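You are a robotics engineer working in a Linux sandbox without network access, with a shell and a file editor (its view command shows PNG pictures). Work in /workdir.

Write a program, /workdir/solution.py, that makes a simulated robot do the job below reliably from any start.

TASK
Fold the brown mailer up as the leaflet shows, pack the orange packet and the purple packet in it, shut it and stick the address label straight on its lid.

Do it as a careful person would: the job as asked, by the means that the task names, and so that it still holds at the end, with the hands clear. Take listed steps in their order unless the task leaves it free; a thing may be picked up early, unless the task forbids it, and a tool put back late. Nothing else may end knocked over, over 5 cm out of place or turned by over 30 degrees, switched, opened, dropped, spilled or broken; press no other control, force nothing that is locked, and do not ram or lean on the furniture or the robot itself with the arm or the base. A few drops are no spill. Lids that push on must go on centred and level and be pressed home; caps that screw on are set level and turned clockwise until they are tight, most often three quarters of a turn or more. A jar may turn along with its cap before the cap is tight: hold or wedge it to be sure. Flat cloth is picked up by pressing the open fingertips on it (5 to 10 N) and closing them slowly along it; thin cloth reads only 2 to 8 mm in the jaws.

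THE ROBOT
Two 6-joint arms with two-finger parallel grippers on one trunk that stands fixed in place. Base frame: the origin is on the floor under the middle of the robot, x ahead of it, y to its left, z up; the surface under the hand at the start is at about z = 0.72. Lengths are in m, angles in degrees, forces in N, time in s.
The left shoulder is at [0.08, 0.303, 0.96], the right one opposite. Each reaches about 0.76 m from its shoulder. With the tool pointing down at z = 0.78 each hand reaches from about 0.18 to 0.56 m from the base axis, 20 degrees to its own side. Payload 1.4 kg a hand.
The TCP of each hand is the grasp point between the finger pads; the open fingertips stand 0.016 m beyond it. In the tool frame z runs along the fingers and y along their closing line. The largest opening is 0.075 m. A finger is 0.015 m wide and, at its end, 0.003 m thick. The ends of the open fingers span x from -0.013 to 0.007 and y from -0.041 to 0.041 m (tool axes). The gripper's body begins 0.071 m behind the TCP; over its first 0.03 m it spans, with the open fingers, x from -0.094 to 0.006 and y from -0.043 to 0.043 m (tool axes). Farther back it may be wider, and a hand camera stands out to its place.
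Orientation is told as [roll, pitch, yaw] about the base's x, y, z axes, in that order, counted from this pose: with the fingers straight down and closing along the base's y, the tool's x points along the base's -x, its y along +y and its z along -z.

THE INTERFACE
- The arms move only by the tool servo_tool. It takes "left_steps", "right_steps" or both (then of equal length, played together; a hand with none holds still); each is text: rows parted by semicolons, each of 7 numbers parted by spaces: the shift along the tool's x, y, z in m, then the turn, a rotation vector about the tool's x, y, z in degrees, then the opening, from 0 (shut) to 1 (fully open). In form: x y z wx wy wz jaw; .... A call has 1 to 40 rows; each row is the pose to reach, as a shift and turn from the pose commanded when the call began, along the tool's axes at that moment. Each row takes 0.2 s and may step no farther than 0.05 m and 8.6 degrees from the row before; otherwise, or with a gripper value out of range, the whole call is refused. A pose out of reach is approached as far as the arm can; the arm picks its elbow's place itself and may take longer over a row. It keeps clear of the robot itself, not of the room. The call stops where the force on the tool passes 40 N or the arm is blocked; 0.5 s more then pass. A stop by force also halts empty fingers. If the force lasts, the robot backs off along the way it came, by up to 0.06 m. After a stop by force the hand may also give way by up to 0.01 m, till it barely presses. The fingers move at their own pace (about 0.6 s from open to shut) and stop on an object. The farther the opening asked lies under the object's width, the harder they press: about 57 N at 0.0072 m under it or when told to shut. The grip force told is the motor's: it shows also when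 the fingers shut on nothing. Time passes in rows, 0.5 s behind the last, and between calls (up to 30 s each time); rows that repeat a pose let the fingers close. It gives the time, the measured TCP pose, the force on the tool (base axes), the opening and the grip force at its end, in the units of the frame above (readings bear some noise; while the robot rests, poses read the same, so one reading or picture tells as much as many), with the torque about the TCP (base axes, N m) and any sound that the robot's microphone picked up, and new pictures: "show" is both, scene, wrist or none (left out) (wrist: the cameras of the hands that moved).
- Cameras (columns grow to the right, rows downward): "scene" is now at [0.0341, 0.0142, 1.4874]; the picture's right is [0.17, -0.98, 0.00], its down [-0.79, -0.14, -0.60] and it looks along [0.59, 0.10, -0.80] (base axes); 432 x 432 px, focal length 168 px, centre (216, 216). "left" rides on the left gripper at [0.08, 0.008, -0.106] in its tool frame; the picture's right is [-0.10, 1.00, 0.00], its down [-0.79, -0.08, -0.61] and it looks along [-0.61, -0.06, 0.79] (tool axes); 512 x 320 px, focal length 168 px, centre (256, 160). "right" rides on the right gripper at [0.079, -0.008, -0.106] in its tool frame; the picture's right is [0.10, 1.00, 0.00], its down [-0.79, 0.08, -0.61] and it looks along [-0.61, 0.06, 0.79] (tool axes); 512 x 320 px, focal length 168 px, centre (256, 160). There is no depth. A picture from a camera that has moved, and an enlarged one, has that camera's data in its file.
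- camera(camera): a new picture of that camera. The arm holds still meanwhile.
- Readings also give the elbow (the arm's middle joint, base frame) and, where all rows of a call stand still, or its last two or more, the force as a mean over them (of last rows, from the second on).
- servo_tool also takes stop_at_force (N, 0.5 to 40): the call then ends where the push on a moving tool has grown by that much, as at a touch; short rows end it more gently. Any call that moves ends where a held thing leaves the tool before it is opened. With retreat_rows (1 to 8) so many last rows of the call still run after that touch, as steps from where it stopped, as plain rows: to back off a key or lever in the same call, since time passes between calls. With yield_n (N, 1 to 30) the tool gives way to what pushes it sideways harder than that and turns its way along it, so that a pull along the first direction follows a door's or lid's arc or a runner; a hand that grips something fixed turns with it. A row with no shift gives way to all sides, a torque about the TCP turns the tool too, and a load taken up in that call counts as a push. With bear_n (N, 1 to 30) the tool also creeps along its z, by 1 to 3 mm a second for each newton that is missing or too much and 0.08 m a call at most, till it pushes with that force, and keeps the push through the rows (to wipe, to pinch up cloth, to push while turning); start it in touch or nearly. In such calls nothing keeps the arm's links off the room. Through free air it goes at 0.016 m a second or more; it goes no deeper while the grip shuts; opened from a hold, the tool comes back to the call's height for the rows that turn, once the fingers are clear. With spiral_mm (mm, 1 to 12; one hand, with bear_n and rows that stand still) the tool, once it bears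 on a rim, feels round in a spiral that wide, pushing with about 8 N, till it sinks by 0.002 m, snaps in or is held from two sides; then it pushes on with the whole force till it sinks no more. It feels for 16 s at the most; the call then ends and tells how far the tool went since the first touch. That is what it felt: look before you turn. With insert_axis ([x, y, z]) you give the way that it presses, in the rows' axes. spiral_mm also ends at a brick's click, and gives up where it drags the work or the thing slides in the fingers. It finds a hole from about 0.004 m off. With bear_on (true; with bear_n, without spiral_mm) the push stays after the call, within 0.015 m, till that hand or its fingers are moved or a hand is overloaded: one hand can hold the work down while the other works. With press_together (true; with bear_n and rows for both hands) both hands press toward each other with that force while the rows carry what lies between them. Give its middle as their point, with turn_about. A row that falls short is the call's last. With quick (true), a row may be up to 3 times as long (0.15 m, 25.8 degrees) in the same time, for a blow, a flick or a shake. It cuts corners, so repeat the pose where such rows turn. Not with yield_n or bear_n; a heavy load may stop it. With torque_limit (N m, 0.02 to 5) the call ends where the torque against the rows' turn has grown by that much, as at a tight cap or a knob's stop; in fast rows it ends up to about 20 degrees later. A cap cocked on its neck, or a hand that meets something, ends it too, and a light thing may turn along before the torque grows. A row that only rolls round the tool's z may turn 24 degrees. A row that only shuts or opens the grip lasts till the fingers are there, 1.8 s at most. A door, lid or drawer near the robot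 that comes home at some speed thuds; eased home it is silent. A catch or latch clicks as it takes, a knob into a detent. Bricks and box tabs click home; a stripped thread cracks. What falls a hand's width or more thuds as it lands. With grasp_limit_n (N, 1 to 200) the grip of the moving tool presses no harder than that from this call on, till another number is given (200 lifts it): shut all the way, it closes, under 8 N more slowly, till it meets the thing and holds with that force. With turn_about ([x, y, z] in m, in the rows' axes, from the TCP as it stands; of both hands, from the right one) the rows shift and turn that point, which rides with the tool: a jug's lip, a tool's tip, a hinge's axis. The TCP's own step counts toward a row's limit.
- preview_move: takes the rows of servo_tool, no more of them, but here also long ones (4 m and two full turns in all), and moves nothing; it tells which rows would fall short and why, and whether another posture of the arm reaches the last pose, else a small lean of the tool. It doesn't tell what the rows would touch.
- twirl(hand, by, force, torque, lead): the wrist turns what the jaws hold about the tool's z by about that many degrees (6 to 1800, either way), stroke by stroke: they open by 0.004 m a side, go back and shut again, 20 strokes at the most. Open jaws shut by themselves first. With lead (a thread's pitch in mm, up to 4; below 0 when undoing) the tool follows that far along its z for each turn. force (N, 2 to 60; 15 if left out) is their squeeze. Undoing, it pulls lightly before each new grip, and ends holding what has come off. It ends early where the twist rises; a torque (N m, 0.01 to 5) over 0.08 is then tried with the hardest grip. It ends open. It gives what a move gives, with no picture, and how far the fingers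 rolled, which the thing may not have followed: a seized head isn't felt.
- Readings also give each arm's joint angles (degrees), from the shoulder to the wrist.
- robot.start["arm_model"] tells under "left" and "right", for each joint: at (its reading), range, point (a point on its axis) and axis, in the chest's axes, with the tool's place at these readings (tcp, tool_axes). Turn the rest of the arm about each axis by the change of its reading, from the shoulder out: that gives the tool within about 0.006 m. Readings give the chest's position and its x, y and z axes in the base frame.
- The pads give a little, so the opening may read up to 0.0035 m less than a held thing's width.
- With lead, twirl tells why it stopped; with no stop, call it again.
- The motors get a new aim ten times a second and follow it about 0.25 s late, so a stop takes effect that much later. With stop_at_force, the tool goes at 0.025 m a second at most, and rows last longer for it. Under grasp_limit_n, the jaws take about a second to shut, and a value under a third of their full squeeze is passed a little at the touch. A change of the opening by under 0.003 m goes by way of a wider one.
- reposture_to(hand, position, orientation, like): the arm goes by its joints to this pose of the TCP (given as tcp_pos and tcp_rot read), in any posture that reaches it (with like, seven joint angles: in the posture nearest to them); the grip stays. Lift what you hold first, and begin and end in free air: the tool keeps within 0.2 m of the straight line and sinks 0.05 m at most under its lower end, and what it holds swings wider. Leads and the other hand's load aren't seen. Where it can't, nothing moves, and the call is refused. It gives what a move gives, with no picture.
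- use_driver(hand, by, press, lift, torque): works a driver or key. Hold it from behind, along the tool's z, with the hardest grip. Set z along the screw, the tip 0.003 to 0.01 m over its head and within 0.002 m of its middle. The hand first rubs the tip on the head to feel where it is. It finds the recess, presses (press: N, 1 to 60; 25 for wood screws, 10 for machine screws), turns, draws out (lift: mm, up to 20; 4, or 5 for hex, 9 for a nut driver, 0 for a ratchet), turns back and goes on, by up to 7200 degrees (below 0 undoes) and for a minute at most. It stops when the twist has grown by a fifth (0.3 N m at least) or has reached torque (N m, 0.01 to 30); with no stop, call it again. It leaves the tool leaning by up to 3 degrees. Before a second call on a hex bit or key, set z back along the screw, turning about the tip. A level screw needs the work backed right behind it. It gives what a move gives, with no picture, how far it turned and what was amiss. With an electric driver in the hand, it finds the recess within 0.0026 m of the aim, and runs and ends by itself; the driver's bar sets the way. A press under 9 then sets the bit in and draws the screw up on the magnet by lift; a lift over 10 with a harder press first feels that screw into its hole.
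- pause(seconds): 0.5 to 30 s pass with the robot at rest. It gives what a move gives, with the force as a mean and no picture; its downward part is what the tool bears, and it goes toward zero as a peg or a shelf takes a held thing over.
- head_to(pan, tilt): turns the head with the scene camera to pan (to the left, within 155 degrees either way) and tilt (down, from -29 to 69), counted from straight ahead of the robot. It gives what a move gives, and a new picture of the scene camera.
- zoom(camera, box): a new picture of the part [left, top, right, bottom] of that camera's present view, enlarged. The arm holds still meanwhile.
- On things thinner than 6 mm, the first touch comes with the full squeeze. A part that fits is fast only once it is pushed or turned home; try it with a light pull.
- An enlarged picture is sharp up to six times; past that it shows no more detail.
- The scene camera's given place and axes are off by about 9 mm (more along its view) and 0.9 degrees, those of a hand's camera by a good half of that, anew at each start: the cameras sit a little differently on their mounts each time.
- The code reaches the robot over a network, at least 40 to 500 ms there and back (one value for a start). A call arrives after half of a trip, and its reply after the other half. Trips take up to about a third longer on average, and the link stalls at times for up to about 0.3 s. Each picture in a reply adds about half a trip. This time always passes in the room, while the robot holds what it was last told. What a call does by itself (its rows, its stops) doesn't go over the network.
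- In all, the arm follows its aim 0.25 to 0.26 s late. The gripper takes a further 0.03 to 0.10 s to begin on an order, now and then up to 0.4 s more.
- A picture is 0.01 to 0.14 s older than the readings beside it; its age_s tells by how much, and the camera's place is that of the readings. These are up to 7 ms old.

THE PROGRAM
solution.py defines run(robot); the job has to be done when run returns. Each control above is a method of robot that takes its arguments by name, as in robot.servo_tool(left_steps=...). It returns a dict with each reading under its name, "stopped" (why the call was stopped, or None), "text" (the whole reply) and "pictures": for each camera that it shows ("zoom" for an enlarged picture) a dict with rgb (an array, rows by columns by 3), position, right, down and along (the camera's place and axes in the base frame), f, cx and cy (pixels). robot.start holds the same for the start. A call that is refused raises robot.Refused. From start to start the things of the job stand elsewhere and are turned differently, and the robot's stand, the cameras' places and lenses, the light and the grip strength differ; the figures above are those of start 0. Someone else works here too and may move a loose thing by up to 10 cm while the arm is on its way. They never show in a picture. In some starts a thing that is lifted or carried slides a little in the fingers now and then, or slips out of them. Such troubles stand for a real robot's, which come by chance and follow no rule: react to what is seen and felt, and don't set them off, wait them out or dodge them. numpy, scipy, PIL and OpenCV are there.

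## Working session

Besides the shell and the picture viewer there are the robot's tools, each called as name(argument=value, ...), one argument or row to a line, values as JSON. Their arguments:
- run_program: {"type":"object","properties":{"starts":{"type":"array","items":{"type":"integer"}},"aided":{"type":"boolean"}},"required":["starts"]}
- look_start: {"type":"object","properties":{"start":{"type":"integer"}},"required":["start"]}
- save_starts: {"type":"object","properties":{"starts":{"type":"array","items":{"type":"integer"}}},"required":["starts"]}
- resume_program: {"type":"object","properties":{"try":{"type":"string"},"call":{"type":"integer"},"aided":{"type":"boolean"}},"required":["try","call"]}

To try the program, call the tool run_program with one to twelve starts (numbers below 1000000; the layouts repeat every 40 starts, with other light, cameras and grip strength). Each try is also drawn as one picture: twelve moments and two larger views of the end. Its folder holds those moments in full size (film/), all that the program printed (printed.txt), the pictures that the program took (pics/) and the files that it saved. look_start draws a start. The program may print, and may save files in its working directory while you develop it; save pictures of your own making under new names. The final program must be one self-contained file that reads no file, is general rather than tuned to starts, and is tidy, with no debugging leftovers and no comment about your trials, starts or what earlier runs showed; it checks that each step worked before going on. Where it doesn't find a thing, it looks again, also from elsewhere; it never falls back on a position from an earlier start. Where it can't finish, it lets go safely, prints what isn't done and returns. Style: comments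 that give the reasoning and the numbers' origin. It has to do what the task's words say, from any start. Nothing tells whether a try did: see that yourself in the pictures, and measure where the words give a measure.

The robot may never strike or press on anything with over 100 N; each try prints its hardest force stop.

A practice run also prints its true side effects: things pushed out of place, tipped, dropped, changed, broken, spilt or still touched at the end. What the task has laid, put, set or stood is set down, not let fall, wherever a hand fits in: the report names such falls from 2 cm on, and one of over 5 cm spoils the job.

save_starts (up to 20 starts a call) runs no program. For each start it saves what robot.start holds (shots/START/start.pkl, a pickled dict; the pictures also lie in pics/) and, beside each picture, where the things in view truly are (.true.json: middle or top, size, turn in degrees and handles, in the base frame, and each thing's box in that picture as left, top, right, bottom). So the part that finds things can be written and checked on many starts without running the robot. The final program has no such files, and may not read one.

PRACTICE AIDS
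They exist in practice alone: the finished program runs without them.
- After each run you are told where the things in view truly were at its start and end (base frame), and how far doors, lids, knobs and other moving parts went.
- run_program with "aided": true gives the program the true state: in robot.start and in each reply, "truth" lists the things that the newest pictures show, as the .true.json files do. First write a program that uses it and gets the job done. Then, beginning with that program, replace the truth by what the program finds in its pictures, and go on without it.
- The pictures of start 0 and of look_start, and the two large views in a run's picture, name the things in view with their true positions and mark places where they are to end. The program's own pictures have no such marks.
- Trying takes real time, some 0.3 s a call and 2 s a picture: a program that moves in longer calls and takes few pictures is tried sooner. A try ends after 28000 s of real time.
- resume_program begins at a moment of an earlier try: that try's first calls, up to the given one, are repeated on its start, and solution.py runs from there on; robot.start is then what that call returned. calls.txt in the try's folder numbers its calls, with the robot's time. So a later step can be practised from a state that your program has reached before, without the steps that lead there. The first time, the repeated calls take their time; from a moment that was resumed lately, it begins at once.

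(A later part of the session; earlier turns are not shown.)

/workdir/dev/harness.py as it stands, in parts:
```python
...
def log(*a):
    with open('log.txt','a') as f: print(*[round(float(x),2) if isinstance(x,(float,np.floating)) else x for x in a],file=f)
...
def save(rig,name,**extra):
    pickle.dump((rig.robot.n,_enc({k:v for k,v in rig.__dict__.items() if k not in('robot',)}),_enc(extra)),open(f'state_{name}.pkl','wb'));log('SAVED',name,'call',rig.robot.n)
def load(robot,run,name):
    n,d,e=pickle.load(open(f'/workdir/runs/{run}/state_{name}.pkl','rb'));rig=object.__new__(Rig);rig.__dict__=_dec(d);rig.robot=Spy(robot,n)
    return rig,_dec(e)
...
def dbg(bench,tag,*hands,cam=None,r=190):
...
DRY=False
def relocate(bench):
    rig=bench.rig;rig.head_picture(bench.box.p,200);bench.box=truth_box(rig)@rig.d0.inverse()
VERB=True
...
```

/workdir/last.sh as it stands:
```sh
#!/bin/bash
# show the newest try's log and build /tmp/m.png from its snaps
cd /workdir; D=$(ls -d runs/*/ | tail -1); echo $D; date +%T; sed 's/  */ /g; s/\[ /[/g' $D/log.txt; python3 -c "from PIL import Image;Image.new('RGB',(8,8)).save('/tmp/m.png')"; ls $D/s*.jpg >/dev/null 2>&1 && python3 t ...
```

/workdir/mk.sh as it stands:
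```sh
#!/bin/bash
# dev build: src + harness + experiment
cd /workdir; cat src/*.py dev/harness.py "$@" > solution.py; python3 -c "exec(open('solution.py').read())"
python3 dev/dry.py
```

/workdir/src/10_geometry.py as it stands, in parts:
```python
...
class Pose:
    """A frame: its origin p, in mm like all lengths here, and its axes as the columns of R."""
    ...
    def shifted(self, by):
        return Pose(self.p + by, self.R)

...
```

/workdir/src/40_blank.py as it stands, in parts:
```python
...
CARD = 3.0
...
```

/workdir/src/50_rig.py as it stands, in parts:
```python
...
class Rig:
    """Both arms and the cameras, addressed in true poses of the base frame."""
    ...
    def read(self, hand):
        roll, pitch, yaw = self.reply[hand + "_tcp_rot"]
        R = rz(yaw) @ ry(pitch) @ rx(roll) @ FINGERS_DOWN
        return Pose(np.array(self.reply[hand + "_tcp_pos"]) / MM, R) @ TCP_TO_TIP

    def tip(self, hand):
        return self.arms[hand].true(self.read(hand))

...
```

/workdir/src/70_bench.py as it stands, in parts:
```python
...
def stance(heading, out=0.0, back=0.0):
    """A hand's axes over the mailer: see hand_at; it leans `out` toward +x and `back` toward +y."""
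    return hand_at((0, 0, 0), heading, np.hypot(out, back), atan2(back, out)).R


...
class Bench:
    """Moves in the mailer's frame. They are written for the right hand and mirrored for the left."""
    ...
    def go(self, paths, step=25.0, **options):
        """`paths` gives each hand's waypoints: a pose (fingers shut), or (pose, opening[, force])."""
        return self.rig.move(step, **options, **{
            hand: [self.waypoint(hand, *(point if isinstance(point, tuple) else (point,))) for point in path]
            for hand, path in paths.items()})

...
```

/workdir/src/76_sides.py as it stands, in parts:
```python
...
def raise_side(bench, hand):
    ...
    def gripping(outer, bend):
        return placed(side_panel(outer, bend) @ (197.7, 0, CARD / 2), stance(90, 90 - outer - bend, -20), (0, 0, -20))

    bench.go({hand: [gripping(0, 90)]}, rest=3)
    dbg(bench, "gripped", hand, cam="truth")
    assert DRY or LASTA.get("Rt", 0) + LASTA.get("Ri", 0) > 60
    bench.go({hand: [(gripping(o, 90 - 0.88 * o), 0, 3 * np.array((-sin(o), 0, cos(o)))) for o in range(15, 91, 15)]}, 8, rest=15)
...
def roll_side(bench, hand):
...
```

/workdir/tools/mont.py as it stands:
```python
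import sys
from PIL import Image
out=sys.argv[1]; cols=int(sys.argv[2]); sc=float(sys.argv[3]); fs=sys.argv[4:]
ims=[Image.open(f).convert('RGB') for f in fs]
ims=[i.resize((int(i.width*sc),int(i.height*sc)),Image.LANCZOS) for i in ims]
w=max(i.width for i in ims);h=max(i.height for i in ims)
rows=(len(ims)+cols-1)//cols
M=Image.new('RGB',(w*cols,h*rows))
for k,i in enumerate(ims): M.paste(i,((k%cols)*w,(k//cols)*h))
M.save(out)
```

```bash
cd /workdir && ls runs/075_start1 runs/075_start1/film runs/075_start1/pics | head -80; for r in 069 070; do sed 's/  */ /g' runs/${r}_start1/log.txt; done
```

```text
runs/075_start1:
calls.txt
film
film.png
log.txt
pics
printed.txt
solution.py
state_held.pkl

runs/075_start1/film:
00_440s.png
01_466s.png
02_466s.png
03_493s.png
04_493s.png
05_523s.png
06_523s.png
07_552s.png
08_552s.png
09_582s.png
10_582s.png
11_587s.png

runs/075_start1/pics:
268_zoom.json
268_zoom.png
273_zoom.json
273_zoom.png
279_left.json
279_left.png
287_left.json
287_left.png
289_left.json
289_left.png
294_left.json
294_left.png
296_left.json
296_left.png
302_left.json
302_left.png
307_left.json
307_left.png
312_left.json
312_left.png
#192 t440 righted d[1 1 0] B=91 F=89 Lbe=-19 Lfe=-15 Lid=5 Lw=-13 Ri=1 Rt=36 Rw=7 |r [151.1 -0.9 124.6] e[ 1 -1 0] F[1 5 0]
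SAVED raised call 192
#195 t446 over d[1 1 0] B=73 Rbe=99 Rfe=91 Ri=15 Ro=90 Rt=65 |r [71.3 -7.1 54.1] e[0 1 1] F[0 0 4] w70.2
#197 t448 110 d[1 1 0] Rbe=107 Rfe=97 Ri=40 Rt=63 |r [63.8 -5.8 46.6] e[-2 4 6] F[ 4 -5 7] w45.0
#199 t450 150 d[1 1 0] Rbe=91 Rfe=91 Ri=94 Ro=89 Rt=50 |r [70.3 -3.5 32.3] e[-2 8 5] F[2 1 1] w29.4
#201 t452 11 d[1 1 0] B=74 Rbe=89 Ri=116 |r [78.7 -2.5 30.2] e[-1 10 8] F[ 2 -4 15] w14.7
#203 t455 pinched d[1 1 0] |r [78.7 -2.5 30.2] e[-1 10 8] F[ 2 -4 14] w14.8
#205 t458 off d[1 1 0] B=76 Ri=66 Ro=52 Rt=38 Rw=16 |r [ 79.6 -13.7 90.2] e[ 0 -2 -2] F[ 0 0 -3] w30.5
SAVED side call 206
#192 t440 d[1 1 0] B=91 F=89 Lbe=-19 Lfe=-15 Lid=5 Lw=-13 Ri=1 Rt=36 Rw=7
#195 t447 eased d[1 1 0] B=85 |r [105.9 16.6 128.8] e[ 0 -1 0] F[-1 4 -2]
SAVED raised call 195
#198 t453 over d[1 1 0] Rbe=90 Rfe=91 Ri=8 Ro=90 Rt=70 |r [71.1 -6.7 55.5] e[0 1 3] F[-1 0 4] w70.1
#200 t455 110 d[1 1 0] Ri=9 Rt=94 |r [64.5 -6.8 44.6] e[-1 3 4] F[1 0 3] w45.5
#202 t458 150 d[1 1 0] Ri=42 Rt=98 |r [70.5 -3.7 32.9] e[-2 8 6] F[ 2 -2 5] w29.1
#204 t460 11 d[1 1 0] Ri=61 |r [76.3 -3.6 30.4] e[-3 8 8] F[ 2 -4 20] w18.3
#206 t462 pinched d[1 1 0] |r [76.1 -3.5 30.4] e[-4 8 8] F[ 5 -7 20] w18.4
#208 t464 off d[1 1 0] Rbe=88 Rfe=89 Ri=33 Ro=52 Rt=56 |r [ 79.3 -12.4 91.1] e[ 0 0 -1] F[ 1 1 -3] w30.2
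SAVED side call 209
```

```bash
cd /workdir && python3 tools/mont.py /tmp/m.png 2 1.0 runs/075_start1/film/10_582s.png runs/075_start1/film/11_587s.png runs/075_start1/pics/312_left.png runs/075_start1/pics/307_left.png; sed 's/  */ /g' runs/068_start1/log.txt; cat runs/075_start1/printed.txt | head
```

```text
#139 t293 most d[1 -0 0] Lbe=-20 Lfe=-15 Li=1 Rbe=104 Rfe=-15 |r [72.7 18.2 17.5] e[ 2 0 -2] F[1 1 0]
#147 t316 most d[1 -0 0] B=77 Rbe=151 |r [49.3 34. 15.4] e[0 2 0] F[ 1 -2 2]
#149 t319 off d[1 -0 0] Rbe=88 |r [153.5 27. 64.2] e[1 3 0] F[-1 1 -4]
#154 t337 most d[1 -0 0] F=82 Rfe=152 |r [ 48.8 -35.8 16.1] e[1 5 1] F[1 0 1]
#156 t341 off d[1 -0 0] Rfe=91 |r [153. -23.1 62.7] e[ 0 1 -2] F[ 0 0 -3]
SAVED held call 159
#164 t362 stroke d[0 1 0] Ri=-2 Rt=3 |r [149. 6.1 58.5] e[-1 1 1] F[ 2 -2 1]
#169 t374 stroke d[0 1 0] Ri=13 Ro=4 Rt=56 |r [158.7 2.2 61.9] e[ 9 -3 4] F[ 5 -3 2]
#173 t381 gripped d[0 1 0] Ro=3 Rt=74 |r [141.7 6.6 42.3] e[1 0 0] F[-1 2 1] w2.0
#175 t389 up d[1 1 0] Rbe=90 Ri=-5 Ro=90 Rt=16 |r [73.8 8.1 95.3] e[ 9 -2 -2] F[ 6 -6 -6] w2.0
#177 t393 let go d[1 1 0] Rbe=88 Ri=2 Ro=49 Rt=36 |r [123.7 7.9 115.2] e[ 0 1 -1] F[-3 4 -2] w20.1
#183 t413 righted d[1 2 0] B=81 F=89 Lid=2 Lw=-13 Rw=7 |r [151.3 0.6 125. ] e[1 1 0] F[ 0 6 -2]
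SAVED raised call 183
#186 t418 over d[1 2 0] Rbe=90 Ri=11 Ro=90 Rt=66 |r [71.2 2.4 53.7] e[0 0 2] F[ 1 -1 5] w69.9
#188 t420 110 d[1 2 0] Ri=35 Rt=71 |r [65.6 1.5 43.1] e[0 0 2] F[ 4 -5 2] w45.8
 ! 189 stopped in row 3 (right hand): the held thing left the tool; the commanded pose is now the measured one
#191 t424 150 d[1 4 2] Rbe=89 Rfe=90 Ri=80 Ro=88 Rt=66 |r [71.5 3.7 29.7] e[-1 4 2] F[0 3 2] w29.0
#193 t426 11 d[1 4 2] Ri=106 Ro=89 |r [79.5 3.2 25.1] e[0 3 3] F[0 0 3] w10.3
#195 t428 pinched d[1 4 2] Ri=113 Rt=67 |r [79.9 2.7 23.7] e[0 3 2] F[0 5 2] w8.8
#197 t431 off d[2 4 2] Rbe=88 Ri=64 Ro=52 Rt=40 |r [78.2 -2.3 90.1] e[-1 -2 -2] F[ 1 0 -3] w30.0
SAVED side call 198
```

View /tmp/m.png

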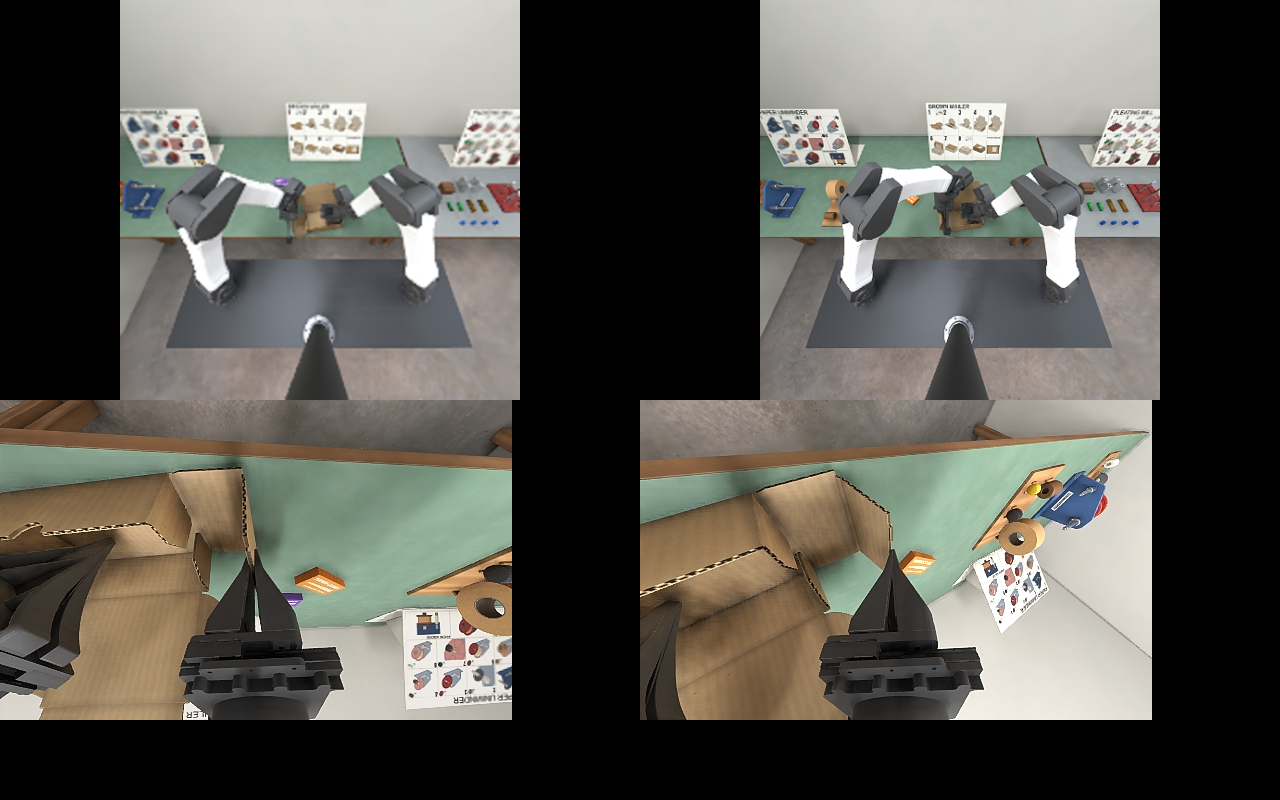

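```bash
cd /workdir && python3 - <<'E'
s=open('src/76_sides.py').read()
s=s.replace("""stance(90, 90 - outer - bend, -20), (0, 0, -20))

    bench.go({hand: [gripping(0, 90)]}, rest=3)
    dbg(bench, "gripped", hand, cam="truth")
""","""stance(90, 90 - outer - bend, -20 - outer / 9), (0, 0, -depth))

    depth = 20
    bench.go({hand: [gripping(0, 90)]}, rest=3)
    dbg(bench, "gripped", hand, cam="truth")
    bench.go({hand: [gripping(0, 90).shifted(-12 * Z)]}, 6)
    depth += gripping(0, 90).p[2] - bench.tip(hand).p[2] - 2 if not DRY else 4
    dbg(bench, f"felt {depth:.1f}", hand, cam="truth")
""")
open('src/76_sides.py','w').write(s)
E
cat > dev/e2.py <<'E'


def main(robot):
    global VERB;VERB=False
    rig,e=load(robot,'075_start1','held');bench=Bench(rig,e['B'])
    held=Pose((18,10,CARD),stance(180,38,-15))
    raise_side(bench,'left')
    save(rig,'raised',B=bench.box)
    roll_side(bench,'left')
    bench.go({'left':[Pose((130,-20,110),stance(130,30,-20))]})
    bench.go({'right':[held,held.shifted(90*Z),Pose((130,-20,110),stance(130,30,-20))]})
    relocate(bench);dbg(bench,'',cam='scene');save(rig,'box',B=bench.box)
E
./mk.sh dev/e2.py
```

```text
dry done
```

resume_program(
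  try="075_start1",
  call=240,
  aided=true,
)

```text
start 1: the program ran to its end; ended at 556 s after 3 calls; force stops 1, the hardest at 40 N; side effects: ord mailer is still touched; picture: runs/076_start1/film.png
truly, at the start (base frame, m): brown mailer middle [0.414, -0.024, 0.721], turned -91.0 degrees; orange packet middle [0.505, 0.259, 0.728], turned 54.0 degrees; brown mailer inside top [0.418, -0.024, 0.723], turned -91.0 degrees; purple packet middle [0.601, 0.2, 0.728], turned 85.0 degrees; address label middle [0.459, -0.368, 0.795], turned -84.0 degrees; brown mailer right front ear middle [0.333, -0.125, 0.721], turned to -0.0 degrees (shut 90.0, open 0.0); pin cap middle [0.38, 0.535, 0.738], turned -47.0 degrees; brown mailer right wall top middle [0.412, -0.166, 0.721], turned to 0.0 degrees (shut 90.0, open 0.0); brown mailer right outer wall middle [0.412, -0.135, 0.721], turned to -0.0 degrees (shut 90.0, open 0.0); brown mailer right inner wall middle [0.411, -0.196, 0.721], turned to 0.0 degrees (shut 90.0, open 0.0); brown mailer front wall middle [0.334, -0.023, 0.721], turned to 0.0 degrees (shut 90.0, open 0.0); wooden hub middle [0.39, 0.615, 0.746], turned -118.0 degrees; axle cap middle [0.445, 0.534, 0.742], turned 81.0 degrees; brown mailer right back ear middle [0.491, -0.128, 0.721], turned to 0.0 degrees (shut 90.0, open 0.0); bobbin cradle middle [0.465, 0.58, 0.73], turned -90.0 degrees; brown mailer back wall middle [0.494, -0.025, 0.721], turned to -0.0 degrees (shut 90.0, open 0.0)
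truly, at the end (base frame, m): brown mailer middle [0.375, -0.015, 0.721], turned -81.0 degrees; orange packet middle [0.505, 0.259, 0.728], turned 54.0 degrees; brown mailer inside top [0.379, -0.014, 0.723], turned -81.0 degrees; purple packet middle [0.601, 0.2, 0.728], turned 85.0 degrees; brown mailer left inner wall middle [0.346, 0.155, 0.722], turned to 0.6 degrees (shut 90.0, open 0.0); brown mailer right inner wall middle [0.387, -0.09, 0.75], turned to 96.6 degrees (shut 90.0, open 0.0); brown mailer back wall middle [0.428, -0.006, 0.749], turned to 85.9 degrees (shut 90.0, open 0.0); brown mailer right outer wall middle [0.388, -0.097, 0.749], turned to 89.5 degrees (shut 90.0, open 0.0); brown mailer right back ear middle [0.419, -0.088, 0.749], turned to 89.4 degrees (shut 90.0, open 0.0); brown mailer left wall top middle [0.351, 0.125, 0.722], turned to -0.7 degrees (shut 90.0, open 0.0); brown mailer right wall top middle [0.388, -0.094, 0.777], turned to 82.6 degrees (shut 90.0, open 0.0); brown mailer front wall middle [0.322, -0.023, 0.749], turned to 88.6 degrees (shut 90.0, open 0.0); brown mailer left outer wall middle [0.356, 0.095, 0.722], turned to 0.1 degrees (shut 90.0, open 0.0); brown mailer lid middle [0.43, -0.005, 0.827], turned to 4.3 degrees (shut 90.0, open 0.0); brown mailer left back ear middle [0.393, 0.07, 0.749], turned to 88.4 degrees (shut 90.0, open 0.0); brown mailer left front ear middle [0.332, 0.058, 0.748], turned to 92.0 degrees (shut 90.0, open 0.0)
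truly, parts that move: brown mailer right front ear turns from 90 (shut) to 0 (open) degrees: -0 at the start, -0 to 89.4 on the way, 89.4 at the end; brown mailer right wall top turns from 90 (shut) to 0 (open) degrees: 0 at the start, 0 to 82.6 on the way, 82.6 at the end; brown mailer right outer wall turns from 90 (shut) to 0 (open) degrees: -0 at the start, -0 to 89.5 on the way, 89.5 at the end; brown mailer right inner wall turns from 90 (shut) to 0 (open) degrees: 0 at the start, 0 to 96.6 on the way, 96.6 at the end; brown mailer front wall turns from 90 (shut) to 0 (open) degrees: 0 at the start, 0 to 88.7 on the way, 88.6 at the end; brown mailer right back ear turns from 90 (shut) to 0 (open) degrees: 0 at the start, 0 to 89.4 on the way, 89.4 at the end; brown mailer back wall turns from 90 (shut) to 0 (open) degrees: -0 at the start, -0 to 86 on the way, 85.9 at the end; brown mailer left outer wall turns from 90 (shut) to 0 (open) degrees: 0.3 at the start, 0.1 to 0.3 on the way, 0.1 at the end
```

```bash
cd /workdir && ./last.sh 2 1
```

```text
runs/076_start1/
20:58:51
 ! 243 stopped in row 6 (right hand): the force on the tool passed its limit at 40 N (the readings are from after the stop); the commanded pose is now the measured one
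EXC AssertionError() [('main', "raise_side(bench,'left')"), ('raise_side', 'level = bench.feel_edge(hand, on_edge(0, 0), -5 * X)'), ('feel_edge', 'self.go({hand: [(pose.shifted(level - 7 * way), opening), (p'), ('go', 'return self.rig.move(step, **options, **{')]
```

```bash
cd /workdir && cat > dev/e3.py <<'E'


def main(robot):
    global VERB;VERB=False
    rig,e=load(robot,'075_start1','held');bench=Bench(rig,e['B'])
    held=Pose((18,10,CARD),stance(180,38,-15))
    dbg(bench,'','right')
    for f in (12,6,0):
        bench.go({'right':[(held.shifted(-2*Z),0,(0,0,-f))]},5);dbg(bench,str(f),'right')
    for z in (4,10,4):
        bench.go({'right':[held.shifted(z*Z)]},5);dbg(bench,'z'+str(z),'right')
    for f in (0,6,12,17):
        bench.go({'right':[(held.shifted(-2*Z),0,(0,0,-f))]},5);dbg(bench,str(f),'right')
E
./mk.sh dev/e3.py
```

```text
dry done
```

resume_program(
  try="075_start1",
  call=240,
)

```text
start 1: the program ran to its end; ended at 563 s after 10 calls; force stops 0; side effects: ord mailer is still touched; ord mailer right inner is still touched; picture: runs/077_start1/film.png
truly, at the start (base frame, m): brown mailer middle [0.414, -0.024, 0.721], turned -91.0 degrees; orange packet middle [0.505, 0.259, 0.728], turned 54.0 degrees; brown mailer inside top [0.418, -0.024, 0.723], turned -91.0 degrees; purple packet middle [0.601, 0.2, 0.728], turned 85.0 degrees; address label middle [0.459, -0.368, 0.795], turned -84.0 degrees; brown mailer right front ear middle [0.333, -0.125, 0.721], turned to -0.0 degrees (shut 90.0, open 0.0); pin cap middle [0.38, 0.535, 0.738], turned -47.0 degrees; brown mailer right wall top middle [0.412, -0.166, 0.721], turned to 0.0 degrees (shut 90.0, open 0.0); brown mailer right outer wall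 middle [0.412, -0.135, 0.721], turned to -0.0 degrees (shut 90.0, open 0.0); brown mailer right inner wall middle [0.411, -0.196, 0.721], turned to 0.0 degrees (shut 90.0, open 0.0); brown mailer front wall middle [0.334, -0.023, 0.721], turned to 0.0 degrees (shut 90.0, open 0.0); wooden hub middle [0.39, 0.615, 0.746], turned -118.0 degrees; axle cap middle [0.445, 0.534, 0.742], turned 81.0 degrees; brown mailer right back ear middle [0.491, -0.128, 0.721], turned to 0.0 degrees (shut 90.0, open 0.0); bobbin cradle middle [0.465, 0.58, 0.73], turned -90.0 degrees; brown mailer back wall middle [0.494, -0.025, 0.721], turned to -0.0 degrees (shut 90.0, open 0.0)
truly, at the end (base frame, m): brown mailer middle [0.379, -0.01, 0.721], turned -80.0 degrees; orange packet middle [0.505, 0.259, 0.728], turned 54.0 degrees; brown mailer inside top [0.383, -0.01, 0.723], turned -80.0 degrees; purple packet middle [0.601, 0.2, 0.728], turned 85.0 degrees; brown mailer right inner wall middle [0.392, -0.086, 0.75], turned to 96.6 degrees (shut 90.0, open 0.0); brown mailer right outer wall middle [0.393, -0.093, 0.749], turned to 89.5 degrees (shut 90.0, open 0.0); brown mailer right back ear middle [0.423, -0.084, 0.749], turned to 89.4 degrees (shut 90.0, open 0.0); brown mailer back wall middle [0.432, -0.001, 0.749], turned to 85.9 degrees (shut 90.0, open 0.0); brown mailer right wall top middle [0.392, -0.09, 0.777], turned to 82.6 degrees (shut 90.0, open 0.0); brown mailer front wall middle [0.326, -0.019, 0.749], turned to 88.6 degrees (shut 90.0, open 0.0); brown mailer left inner wall middle [0.35, 0.159, 0.722], turned to 0.7 degrees (shut 90.0, open 0.0); brown mailer left wall top middle [0.355, 0.129, 0.722], turned to -0.8 degrees (shut 90.0, open 0.0); brown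 mailer left front ear middle [0.336, 0.062, 0.748], turned to 91.9 degrees (shut 90.0, open 0.0); brown mailer left outer wall middle [0.36, 0.099, 0.722], turned to 0.1 degrees (shut 90.0, open 0.0); brown mailer lid middle [0.434, -0.001, 0.827], turned to 4.3 degrees (shut 90.0, open 0.0); brown mailer left back ear middle [0.396, 0.074, 0.749], turned to 88.4 degrees (shut 90.0, open 0.0)
truly, parts that move: brown mailer right front ear turns from 90 (shut) to 0 (open) degrees: -0 at the start, -0 to -0 on the way, -0 at the end; brown mailer right wall top turns from 90 (shut) to 0 (open) degrees: 0 at the start, 0 to 82.6 on the way, 82.6 at the end; brown mailer right outer wall turns from 90 (shut) to 0 (open) degrees: -0 at the start, -0 to 89.5 on the way, 89.5 at the end; brown mailer right inner wall turns from 90 (shut) to 0 (open) degrees: 0 at the start, 0 to 96.6 on the way, 96.6 at the end; brown mailer front wall turns from 90 (shut) to 0 (open) degrees: 0 at the start, 0 to 88.6 on the way, 88.6 at the end; brown mailer right back ear turns from 90 (shut) to 0 (open) degrees: 0 at the start, 0 to 89.4 on the way, 89.4 at the end; brown mailer back wall turns from 90 (shut) to 0 (open) degrees: -0 at the start, -0 to 85.9 on the way, 85.9 at the end; brown mailer left inner wall turns from 90 (shut) to 0 (open) degrees: 0.7 at the start, 0.7 to 0.7 on the way, 0.7 at the end
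```

```bash
cd /workdir && ./last.sh 2 1
```

```text
runs/077_start1/
20:59:49
#240 t548 |r [18. 2.9 -1.1] e[-25 37 27] F[4 -5 27]
#241 t550 12 |r [16.8 5.8 0.4] e[-19 23 21] F[5 -8 28]
#242 t552 6 |r [16. 7.9 2.9] e[-11 11 13] F[4 -3 18]
#243 t554 0 |r [14.6 11.3 4.9] e[-3 1 4] F[2 -2 7]
#244 t555 z4 |r [16.5 10.6 6.7] e[-1 1 0] F[0 0 -3]
#245 t556 z10 |r [17.5 10.5 11.9] e[-1 1 -1] F[-1 2 -3]
#246 t557 z4 |r [17.4 9.9 7.3] e[-1 0 0] F[0 -1 3]
#247 t558 0 |r [15.7 12.5 4.6] e[-2 3 4] F[1 -3 9]
#248 t560 6 |r [16. 11.7 3.3] e[-11 15 13] F[5 -4 13]
#249 t562 12 |r [17.3 9.5 1.3] e[-19 27 22] F[2 -1 22]
#250 t563 17 |r [19.2 6.3 -1.5] e[-25 35 27] F[4 -2 25]
```

```bash
cd /workdir && cat > dev/e3.py <<'E'


def main(robot):
    global VERB;VERB=False
    rig,e=load(robot,'075_start1','held');bench=Bench(rig,e['B'])
    _s=Rig.send
    def snd(s,rows,o):
        n=len(rows['left'])
        if s.robot.n<242 or DRY: return _s(s,rows,o)
        for i in range(n):
            try: r=_s(s,{h:p[i:i+1] for h,p in rows.items()},o)
            finally: dbg(bench,str(i),'left','right')
        assert s.robot.n<262
    Rig.send=snd
    raise_side(bench,'left')
E
./mk.sh dev/e3.py
```

```text
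dry done
```

resume_program(
  try="075_start1",
  call=240,
)

```text
start 1: the program ran to its end; ended at 585 s after 32 calls; force stops 0; side effects: ord mailer is still touched; ord mailer left dust is still touched; picture: runs/078_start1/film.png
truly, at the start (base frame, m): brown mailer middle [0.414, -0.024, 0.721], turned -91.0 degrees; orange packet middle [0.505, 0.259, 0.728], turned 54.0 degrees; brown mailer inside top [0.418, -0.024, 0.723], turned -91.0 degrees; purple packet middle [0.601, 0.2, 0.728], turned 85.0 degrees; address label middle [0.459, -0.368, 0.795], turned -84.0 degrees; brown mailer right front ear middle [0.333, -0.125, 0.721], turned to -0.0 degrees (shut 90.0, open 0.0); pin cap middle [0.38, 0.535, 0.738], turned -47.0 degrees; brown mailer right wall top middle [0.412, -0.166, 0.721], turned to 0.0 degrees (shut 90.0, open 0.0); brown mailer right outer wall middle [0.412, -0.135, 0.721], turned to -0.0 degrees (shut 90.0, open 0.0); brown mailer right inner wall middle [0.411, -0.196, 0.721], turned to 0.0 degrees (shut 90.0, open 0.0); brown mailer front wall middle [0.334, -0.023, 0.721], turned to 0.0 degrees (shut 90.0, open 0.0); wooden hub middle [0.39, 0.615, 0.746], turned -118.0 degrees; axle cap middle [0.445, 0.534, 0.742], turned 81.0 degrees; brown mailer right back ear middle [0.491, -0.128, 0.721], turned to 0.0 degrees (shut 90.0, open 0.0); bobbin cradle middle [0.465, 0.58, 0.73], turned -90.0 degrees; brown mailer back wall middle [0.494, -0.025, 0.721], turned to -0.0 degrees (shut 90.0, open 0.0)
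truly, at the end (base frame, m): brown mailer middle [0.375, -0.014, 0.721], turned -80.0 degrees; orange packet middle [0.505, 0.259, 0.728], turned 54.0 degrees; brown mailer inside top [0.379, -0.014, 0.723], turned -80.0 degrees; purple packet middle [0.601, 0.2, 0.728], turned 85.0 degrees; brown mailer right inner wall middle [0.388, -0.09, 0.75], turned to 96.6 degrees (shut 90.0, open 0.0); brown mailer right outer wall middle [0.389, -0.097, 0.749], turned to 89.5 degrees (shut 90.0, open 0.0); brown mailer back wall middle [0.43, -0.005, 0.749], turned to 83.4 degrees (shut 90.0, open 0.0); brown mailer right back ear middle [0.421, -0.088, 0.75], turned to 89.4 degrees (shut 90.0, open 0.0); brown mailer right wall top middle [0.388, -0.093, 0.777], turned to 82.6 degrees (shut 90.0, open 0.0); brown mailer front wall middle [0.323, -0.023, 0.749], turned to 88.6 degrees (shut 90.0, open 0.0); brown mailer left wall top middle [0.352, 0.126, 0.722], turned to 3.3 degrees (shut 90.0, open 0.0); brown mailer left outer wall middle [0.357, 0.095, 0.721], turned to 0.0 degrees (shut 90.0, open 0.0); brown mailer left inner wall middle [0.346, 0.155, 0.723], turned to -1.5 degrees (shut 90.0, open 0.0); brown mailer left back ear middle [0.394, 0.071, 0.75], turned to 88.4 degrees (shut 90.0, open 0.0); brown mailer left front ear middle [0.332, 0.059, 0.748], turned to 91.9 degrees (shut 90.0, open 0.0); brown mailer left lid wing middle [0.429, 0.087, 0.827], turned to -18.5 degrees (shut 90.0, open 0.0)
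truly, parts that move: brown mailer right front ear turns from 90 (shut) to 0 (open) degrees: -0 at the start, -0 to -0 on the way, -0 at the end; brown mailer right wall top turns from 90 (shut) to 0 (open) degrees: 0 at the start, 0 to 82.6 on the way, 82.6 at the end; brown mailer right outer wall turns from 90 (shut) to 0 (open) degrees: -0 at the start, -0 to 89.5 on the way, 89.5 at the end; brown mailer right inner wall turns from 90 (shut) to 0 (open) degrees: 0 at the start, 0 to 96.6 on the way, 96.6 at the end; brown mailer front wall turns from 90 (shut) to 0 (open) degrees: 0 at the start, 0 to 88.6 on the way, 88.6 at the end; brown mailer right back ear turns from 90 (shut) to 0 (open) degrees: 0 at the start, 0 to 89.4 on the way, 89.4 at the end; brown mailer back wall turns from 90 (shut) to 0 (open) degrees: -0 at the start, -0 to 85.9 on the way, 83.4 at the end; brown mailer left inner wall turns from 90 (shut) to 0 (open) degrees: 0.7 at the start, -1.5 to 13.9 on the way, -1.5 at the end
```

```bash
cd /workdir && ./last.sh 2 1
```

```text
runs/078_start1/
21:01:13
#243 t555 0 |l [208.2 -1.3 -1. ] e[0 -1 1] F[0 2 2] |r [17.9 2.8 -0.9] e[-25 37 27] F[4 -4 25]
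#244 t556 1 |l [203.8 0.6 -0.6] e[1 -1 1] F[0 2 0] |r [17.8 2.8 -1. ] e[-25 37 27] F[4 -4 26]
#245 t557 2 |l [202.4 0.3 -0.8] e[4 -2 1] F[2 2 2] |r [17.8 2.8 -0.9] e[-26 37 27] F[3 -3 25]
#246 t558 3 |l [200.4 0.7 -0.9] e[7 -3 0] F[0 1 4] |r [17.8 2.8 -0.8] e[-25 37 27] F[3 -3 26]
#247 t559 4 |l [200. 0.6 -1.2] e[12 -4 -1] F[6 -2 5] |r [17.7 2.9 -0.8] e[-26 37 27] F[3 -3 26]
#248 t560 5 |l [199.2 0.6 -0.6] e[16 -5 -1] F[7 -2 3] |r [17.8 2.9 -0.8] e[-25 37 27] F[4 -3 26]
#249 t561 6 |l [198.9 0.7 -0.4] e[21 -6 -1] F[9 -3 2] |r [17.8 2.8 -0.9] e[-25 37 27] F[4 -3 26]
#250 t562 7 |l [199.1 0.4 -0.9] e[19 -3 0] F[4 2 6] |r [17.8 2.9 -0.8] e[-25 37 27] F[4 -3 25]
#251 t563 8 |l [199.4 0.1 -1.1] e[18 1 2] F[9 -2 9] |r [17.8 2.9 -0.8] e[-25 37 27] F[4 -3 26]
#252 t564 0 |l [199.3 0.6 -0.8] e[20 -3 0] F[4 -1 5] |r [17.8 2.9 -0.8] e[-25 37 27] F[3 -3 25]
#253 t565 1 |l [199.1 0.8 -0.5] e[22 -7 -2] F[3 1 4] |r [17.8 2.9 -0.8] e[-25 37 27] F[5 -3 26]
#254 t566 2 |l [198.5 1.1 6.5] e[22 -7 -2] F[5 0 -2] |r [17.8 2.9 -0.8] e[-25 37 27] F[4 -3 25]
#255 t567 3 |l [197.1 0.8 16.2] e[22 -7 1] F[9 -3 2] |r [17.8 2.9 -0.8] e[-25 37 27] F[3 -3 25]
#256 t568 4 |l [194.8 0.7 24. ] e[22 -7 2] F[10 -3 3] |r [17.8 2.9 -0.8] e[-25 37 27] F[3 -4 26]
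#257 t569 5 |l [191.8 0.8 32.5] e[21 -7 4] F[9 -2 2] |r [17.8 2.9 -0.8] e[-25 37 27] F[3 -4 25]
#258 t570 6 |l [188. 0.8 38.9] e[23 -7 5] F[9 -2 3] |r [17.9 3. -0.8] e[-25 37 27] F[4 -4 25]
#259 t572 7 |l [168.6 6.3 42.3] e[9 -2 4] F[3 -3 1] |r [17.7 2.9 -0.8] e[-26 37 27] F[3 -3 26]
#260 t572 8 |l [155.1 6.6 43.5] e[0 -1 0] F[5 -3 2] |r [17.7 2.9 -0.8] e[-26 37 27] F[3 -4 25]
#261 t574 9 |l [151.6 5.4 47.8] e[1 -2 0] F[6 -4 1] |r [17.8 3. -0.8] e[-26 37 27] F[3 -3 25]
#262 t574 10 |l [147.4 3.4 55.9] e[0 -1 0] F[3 -1 0] |r [17.7 3. -0.8] e[-26 37 27] F[3 -3 25]
#263 t576 11 |l [147.4 3.4 55.9] e[0 -1 0] F[3 -2 0] |r [17.7 3. -0.8] e[-26 37 27] F[5 -3 24]
#264 t576 12 |l [147.3 3.4 55.9] e[0 -1 0] F[3 -2 0] |r [17.7 3. -0.8] e[-26 37 27] F[3 -3 25]
#265 t578 13 |l [147.3 3.5 55.9] e[0 -1 0] F[3 -1 0] |r [17.7 3. -0.8] e[-26 37 27] F[3 -3 26]
#266 t578 14 |l [147.3 3.5 55.9] e[0 -1 0] F[2 -1 1] |r [17.7 3. -0.8] e[-26 37 27] F[4 -3 25]
#267 t580 15 |l [147.3 3.5 55.9] e[0 -1 0] F[2 -1 1] |r [17.7 3. -0.8] e[-26 37 27] F[3 -4 25]
#268 t581 16 |l [147.3 3.5 55.9] e[0 -1 0] F[2 -1 0] |r [17.7 3. -0.8] e[-26 37 27] F[3 -3 25]
#269 t582 17 |l [147.3 3.5 55.9] e[0 -1 0] F[3 -1 1] |r [17.7 3. -0.8] e[-26 37 27] F[3 -3 25]
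#270 t583 18 |l [147.2 3.4 55.9] e[0 -1 0] F[2 -1 0] |r [17.7 3. -0.8] e[-26 37 27] F[3 -3 25]
#271 t584 19 |l [147.2 3.5 55.9] e[0 -1 0] F[2 0 0] |r [17.6 3. -0.7] e[-26 37 27] F[3 -3 25]
#272 t585 20 |l [147.2 3.5 55.9] e[0 -1 0] F[2 -1 1] |r [17.6 3. -0.7] e[-26 37 27] F[4 -3 25]
EXC AssertionError() [('main', "raise_side(bench,'left')"), ('raise_side', 'bench.go({hand: [(on_edge(o, b).shifted(level), 0, -f * X) f'), ('go', 'return self.rig.move(step, **options, **{'), ('move', 'stopped = self.send({hand: path[first:first + 40] for hand, ')]
```

```bash
cd /workdir && for r in 068 069 070 071 072 073 074 075; do echo $r $(grep -c "rows.get(hand" runs/${r}_start1/solution.py); done; sed 's/  */ /g' runs/074_start1/log.txt runs/072_start1/log.txt; tail -4 runs/076_start1/calls.txt | cut -c1-900
```

```text
068 1
069 1
070 1
071 1
072 1
073 1
074 1
075 1
#198 t454 over d[1 1 0] B=85 F=89 Lbe=-19 Lfe=-15 Rbe=90 Rfe=91 Ri=8 Ro=90 Rt=71 Rw=7 |r [64.8 -6.7 55.3] e[0 1 3] F[ 0 -1 4] w73.5
#200 t456 150 d[1 1 0] Ri=44 Rt=98 |r [69.7 -3.3 26.4] e[-1 8 6] F[ 2 -3 5] w30.6
#203 t462 pinched d[1 1 0] Rfe=90 Ri=106 Rt=75 |r [81.2 -2.6 24.3] e[2 1 1] F[-2 4 0] w8.8
SAVED pinched call 203
 ! 204 heard: click, click
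#205 t466 inner d[1 1 0] Ri=98 Rt=82 |r [91.6 -9.1 20.3] e[-13 7 2] F[ 0 -1 1] w24.5
#207 t468 down 7 d[1 1 0] |r [92.1 -9.9 19. ] e[-15 12 5] F[-5 2 1] w24.5
#209 t470 down 11 d[2 1 0] |r [ 93.7 -12.7 16.1] e[-25 21 7] F[-4 0 4] w25.0
#211 t473 down 16 d[2 1 0] |r [ 95.4 -15. 12.9] e[-37 33 8] F[-8 2 5] w24.8
#213 t476 off d[2 1 0] Ri=97 |r [79.8 -2.4 89.6] e[ 0 0 -2] F[ 0 2 -3] w29.6
SAVED side call 214
#198 t453 over d[1 1 0] B=85 F=89 Lbe=-19 Lfe=-15 Rbe=90 Rfe=91 Ri=8 Ro=90 Rt=70 Rw=7 |r [71.1 -6.5 54.5] e[0 1 2] F[ 0 -2 4] w69.9
#200 t455 110 d[1 1 0] Rt=93 |r [64.2 -6.9 44.8] e[-1 3 4] F[ 2 -4 4] w45.3
#202 t457 150 d[1 1 0] Ri=42 Rt=98 |r [70.8 -3.8 32.8] e[-1 8 5] F[0 0 5] w28.9
#204 t460 63 (2, 0, 0) d[1 1 0] Ri=44 Ro=89 |r [78.5 -2.4 33.5] e[-11 4 3] F[ 0 -3 2] w38.2
#206 t462 69 (3, 0, 1) d[1 1 0] Rfe=89 Ri=54 |r [85.5 -1.6 33.5] e[-13 4 1] F[-5 2 -3] w38.5
#208 t464 75 (3, 0, 1) d[1 1 0] Ri=62 |r [90.7 -1.8 34.5] e[-14 4 1] F[-7 2 -2] w38.5
#210 t466 75 (5, 0, 0) d[1 1 0] |r [91.7 -1.8 34.5] e[-20 8 3] F[-6 0 -2] w38.4
#212 t468 75 (5, 0, -4) d[1 1 0] |r [91.8 -2.9 32.7] e[-23 15 9] F[-4 -1 8] w38.3
#214 t471 75 (7, 0, -8) d[2 1 0] |r [92.2 -4.1 29.8] e[-32 25 11] F[-4 -1 8] w38.6
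#216 t473 75 (9, 0, -13) d[2 1 0] |r [94.3 -7.2 26.3] e[-41 36 13] F[-7 1 12] w38.8
#220 t477 off d[2 1 0] Rbe=88 Ri=35 Ro=52 Rt=58 |r [ 81.9 -5.3 102.9] e[ 1 -1 -1] F[ 0 0 -3] w38.3
SAVED side call 221
240 548.4 s camera
241 552.2 s servo_tool
242 554.2 s servo_tool
243 556.1 s servo_tool
```

```bash
cd /workdir && cat > dev/e3.py <<'E'


def main(robot):
    global VERB;VERB=False
    rig,e=load(robot,'075_start1','held');bench=Bench(rig,e['B'])
    if DRY: return
    _st=robot.servo_tool
    class R:
        def __getattr__(s,k): return getattr(robot,k)
        def servo_tool(s,**kw):
            r=_st(**kw);log(kw['right_steps'][:150]);log(r['right_wrist_force'],r['right_ft_torque'],r['right_joint angles'])
            if r['stopped']: log(r['text'])
            return r
    rig.robot.r=R()
    raise_side(bench,'left')
E
./mk.sh dev/e3.py
```

```text
dry done
```

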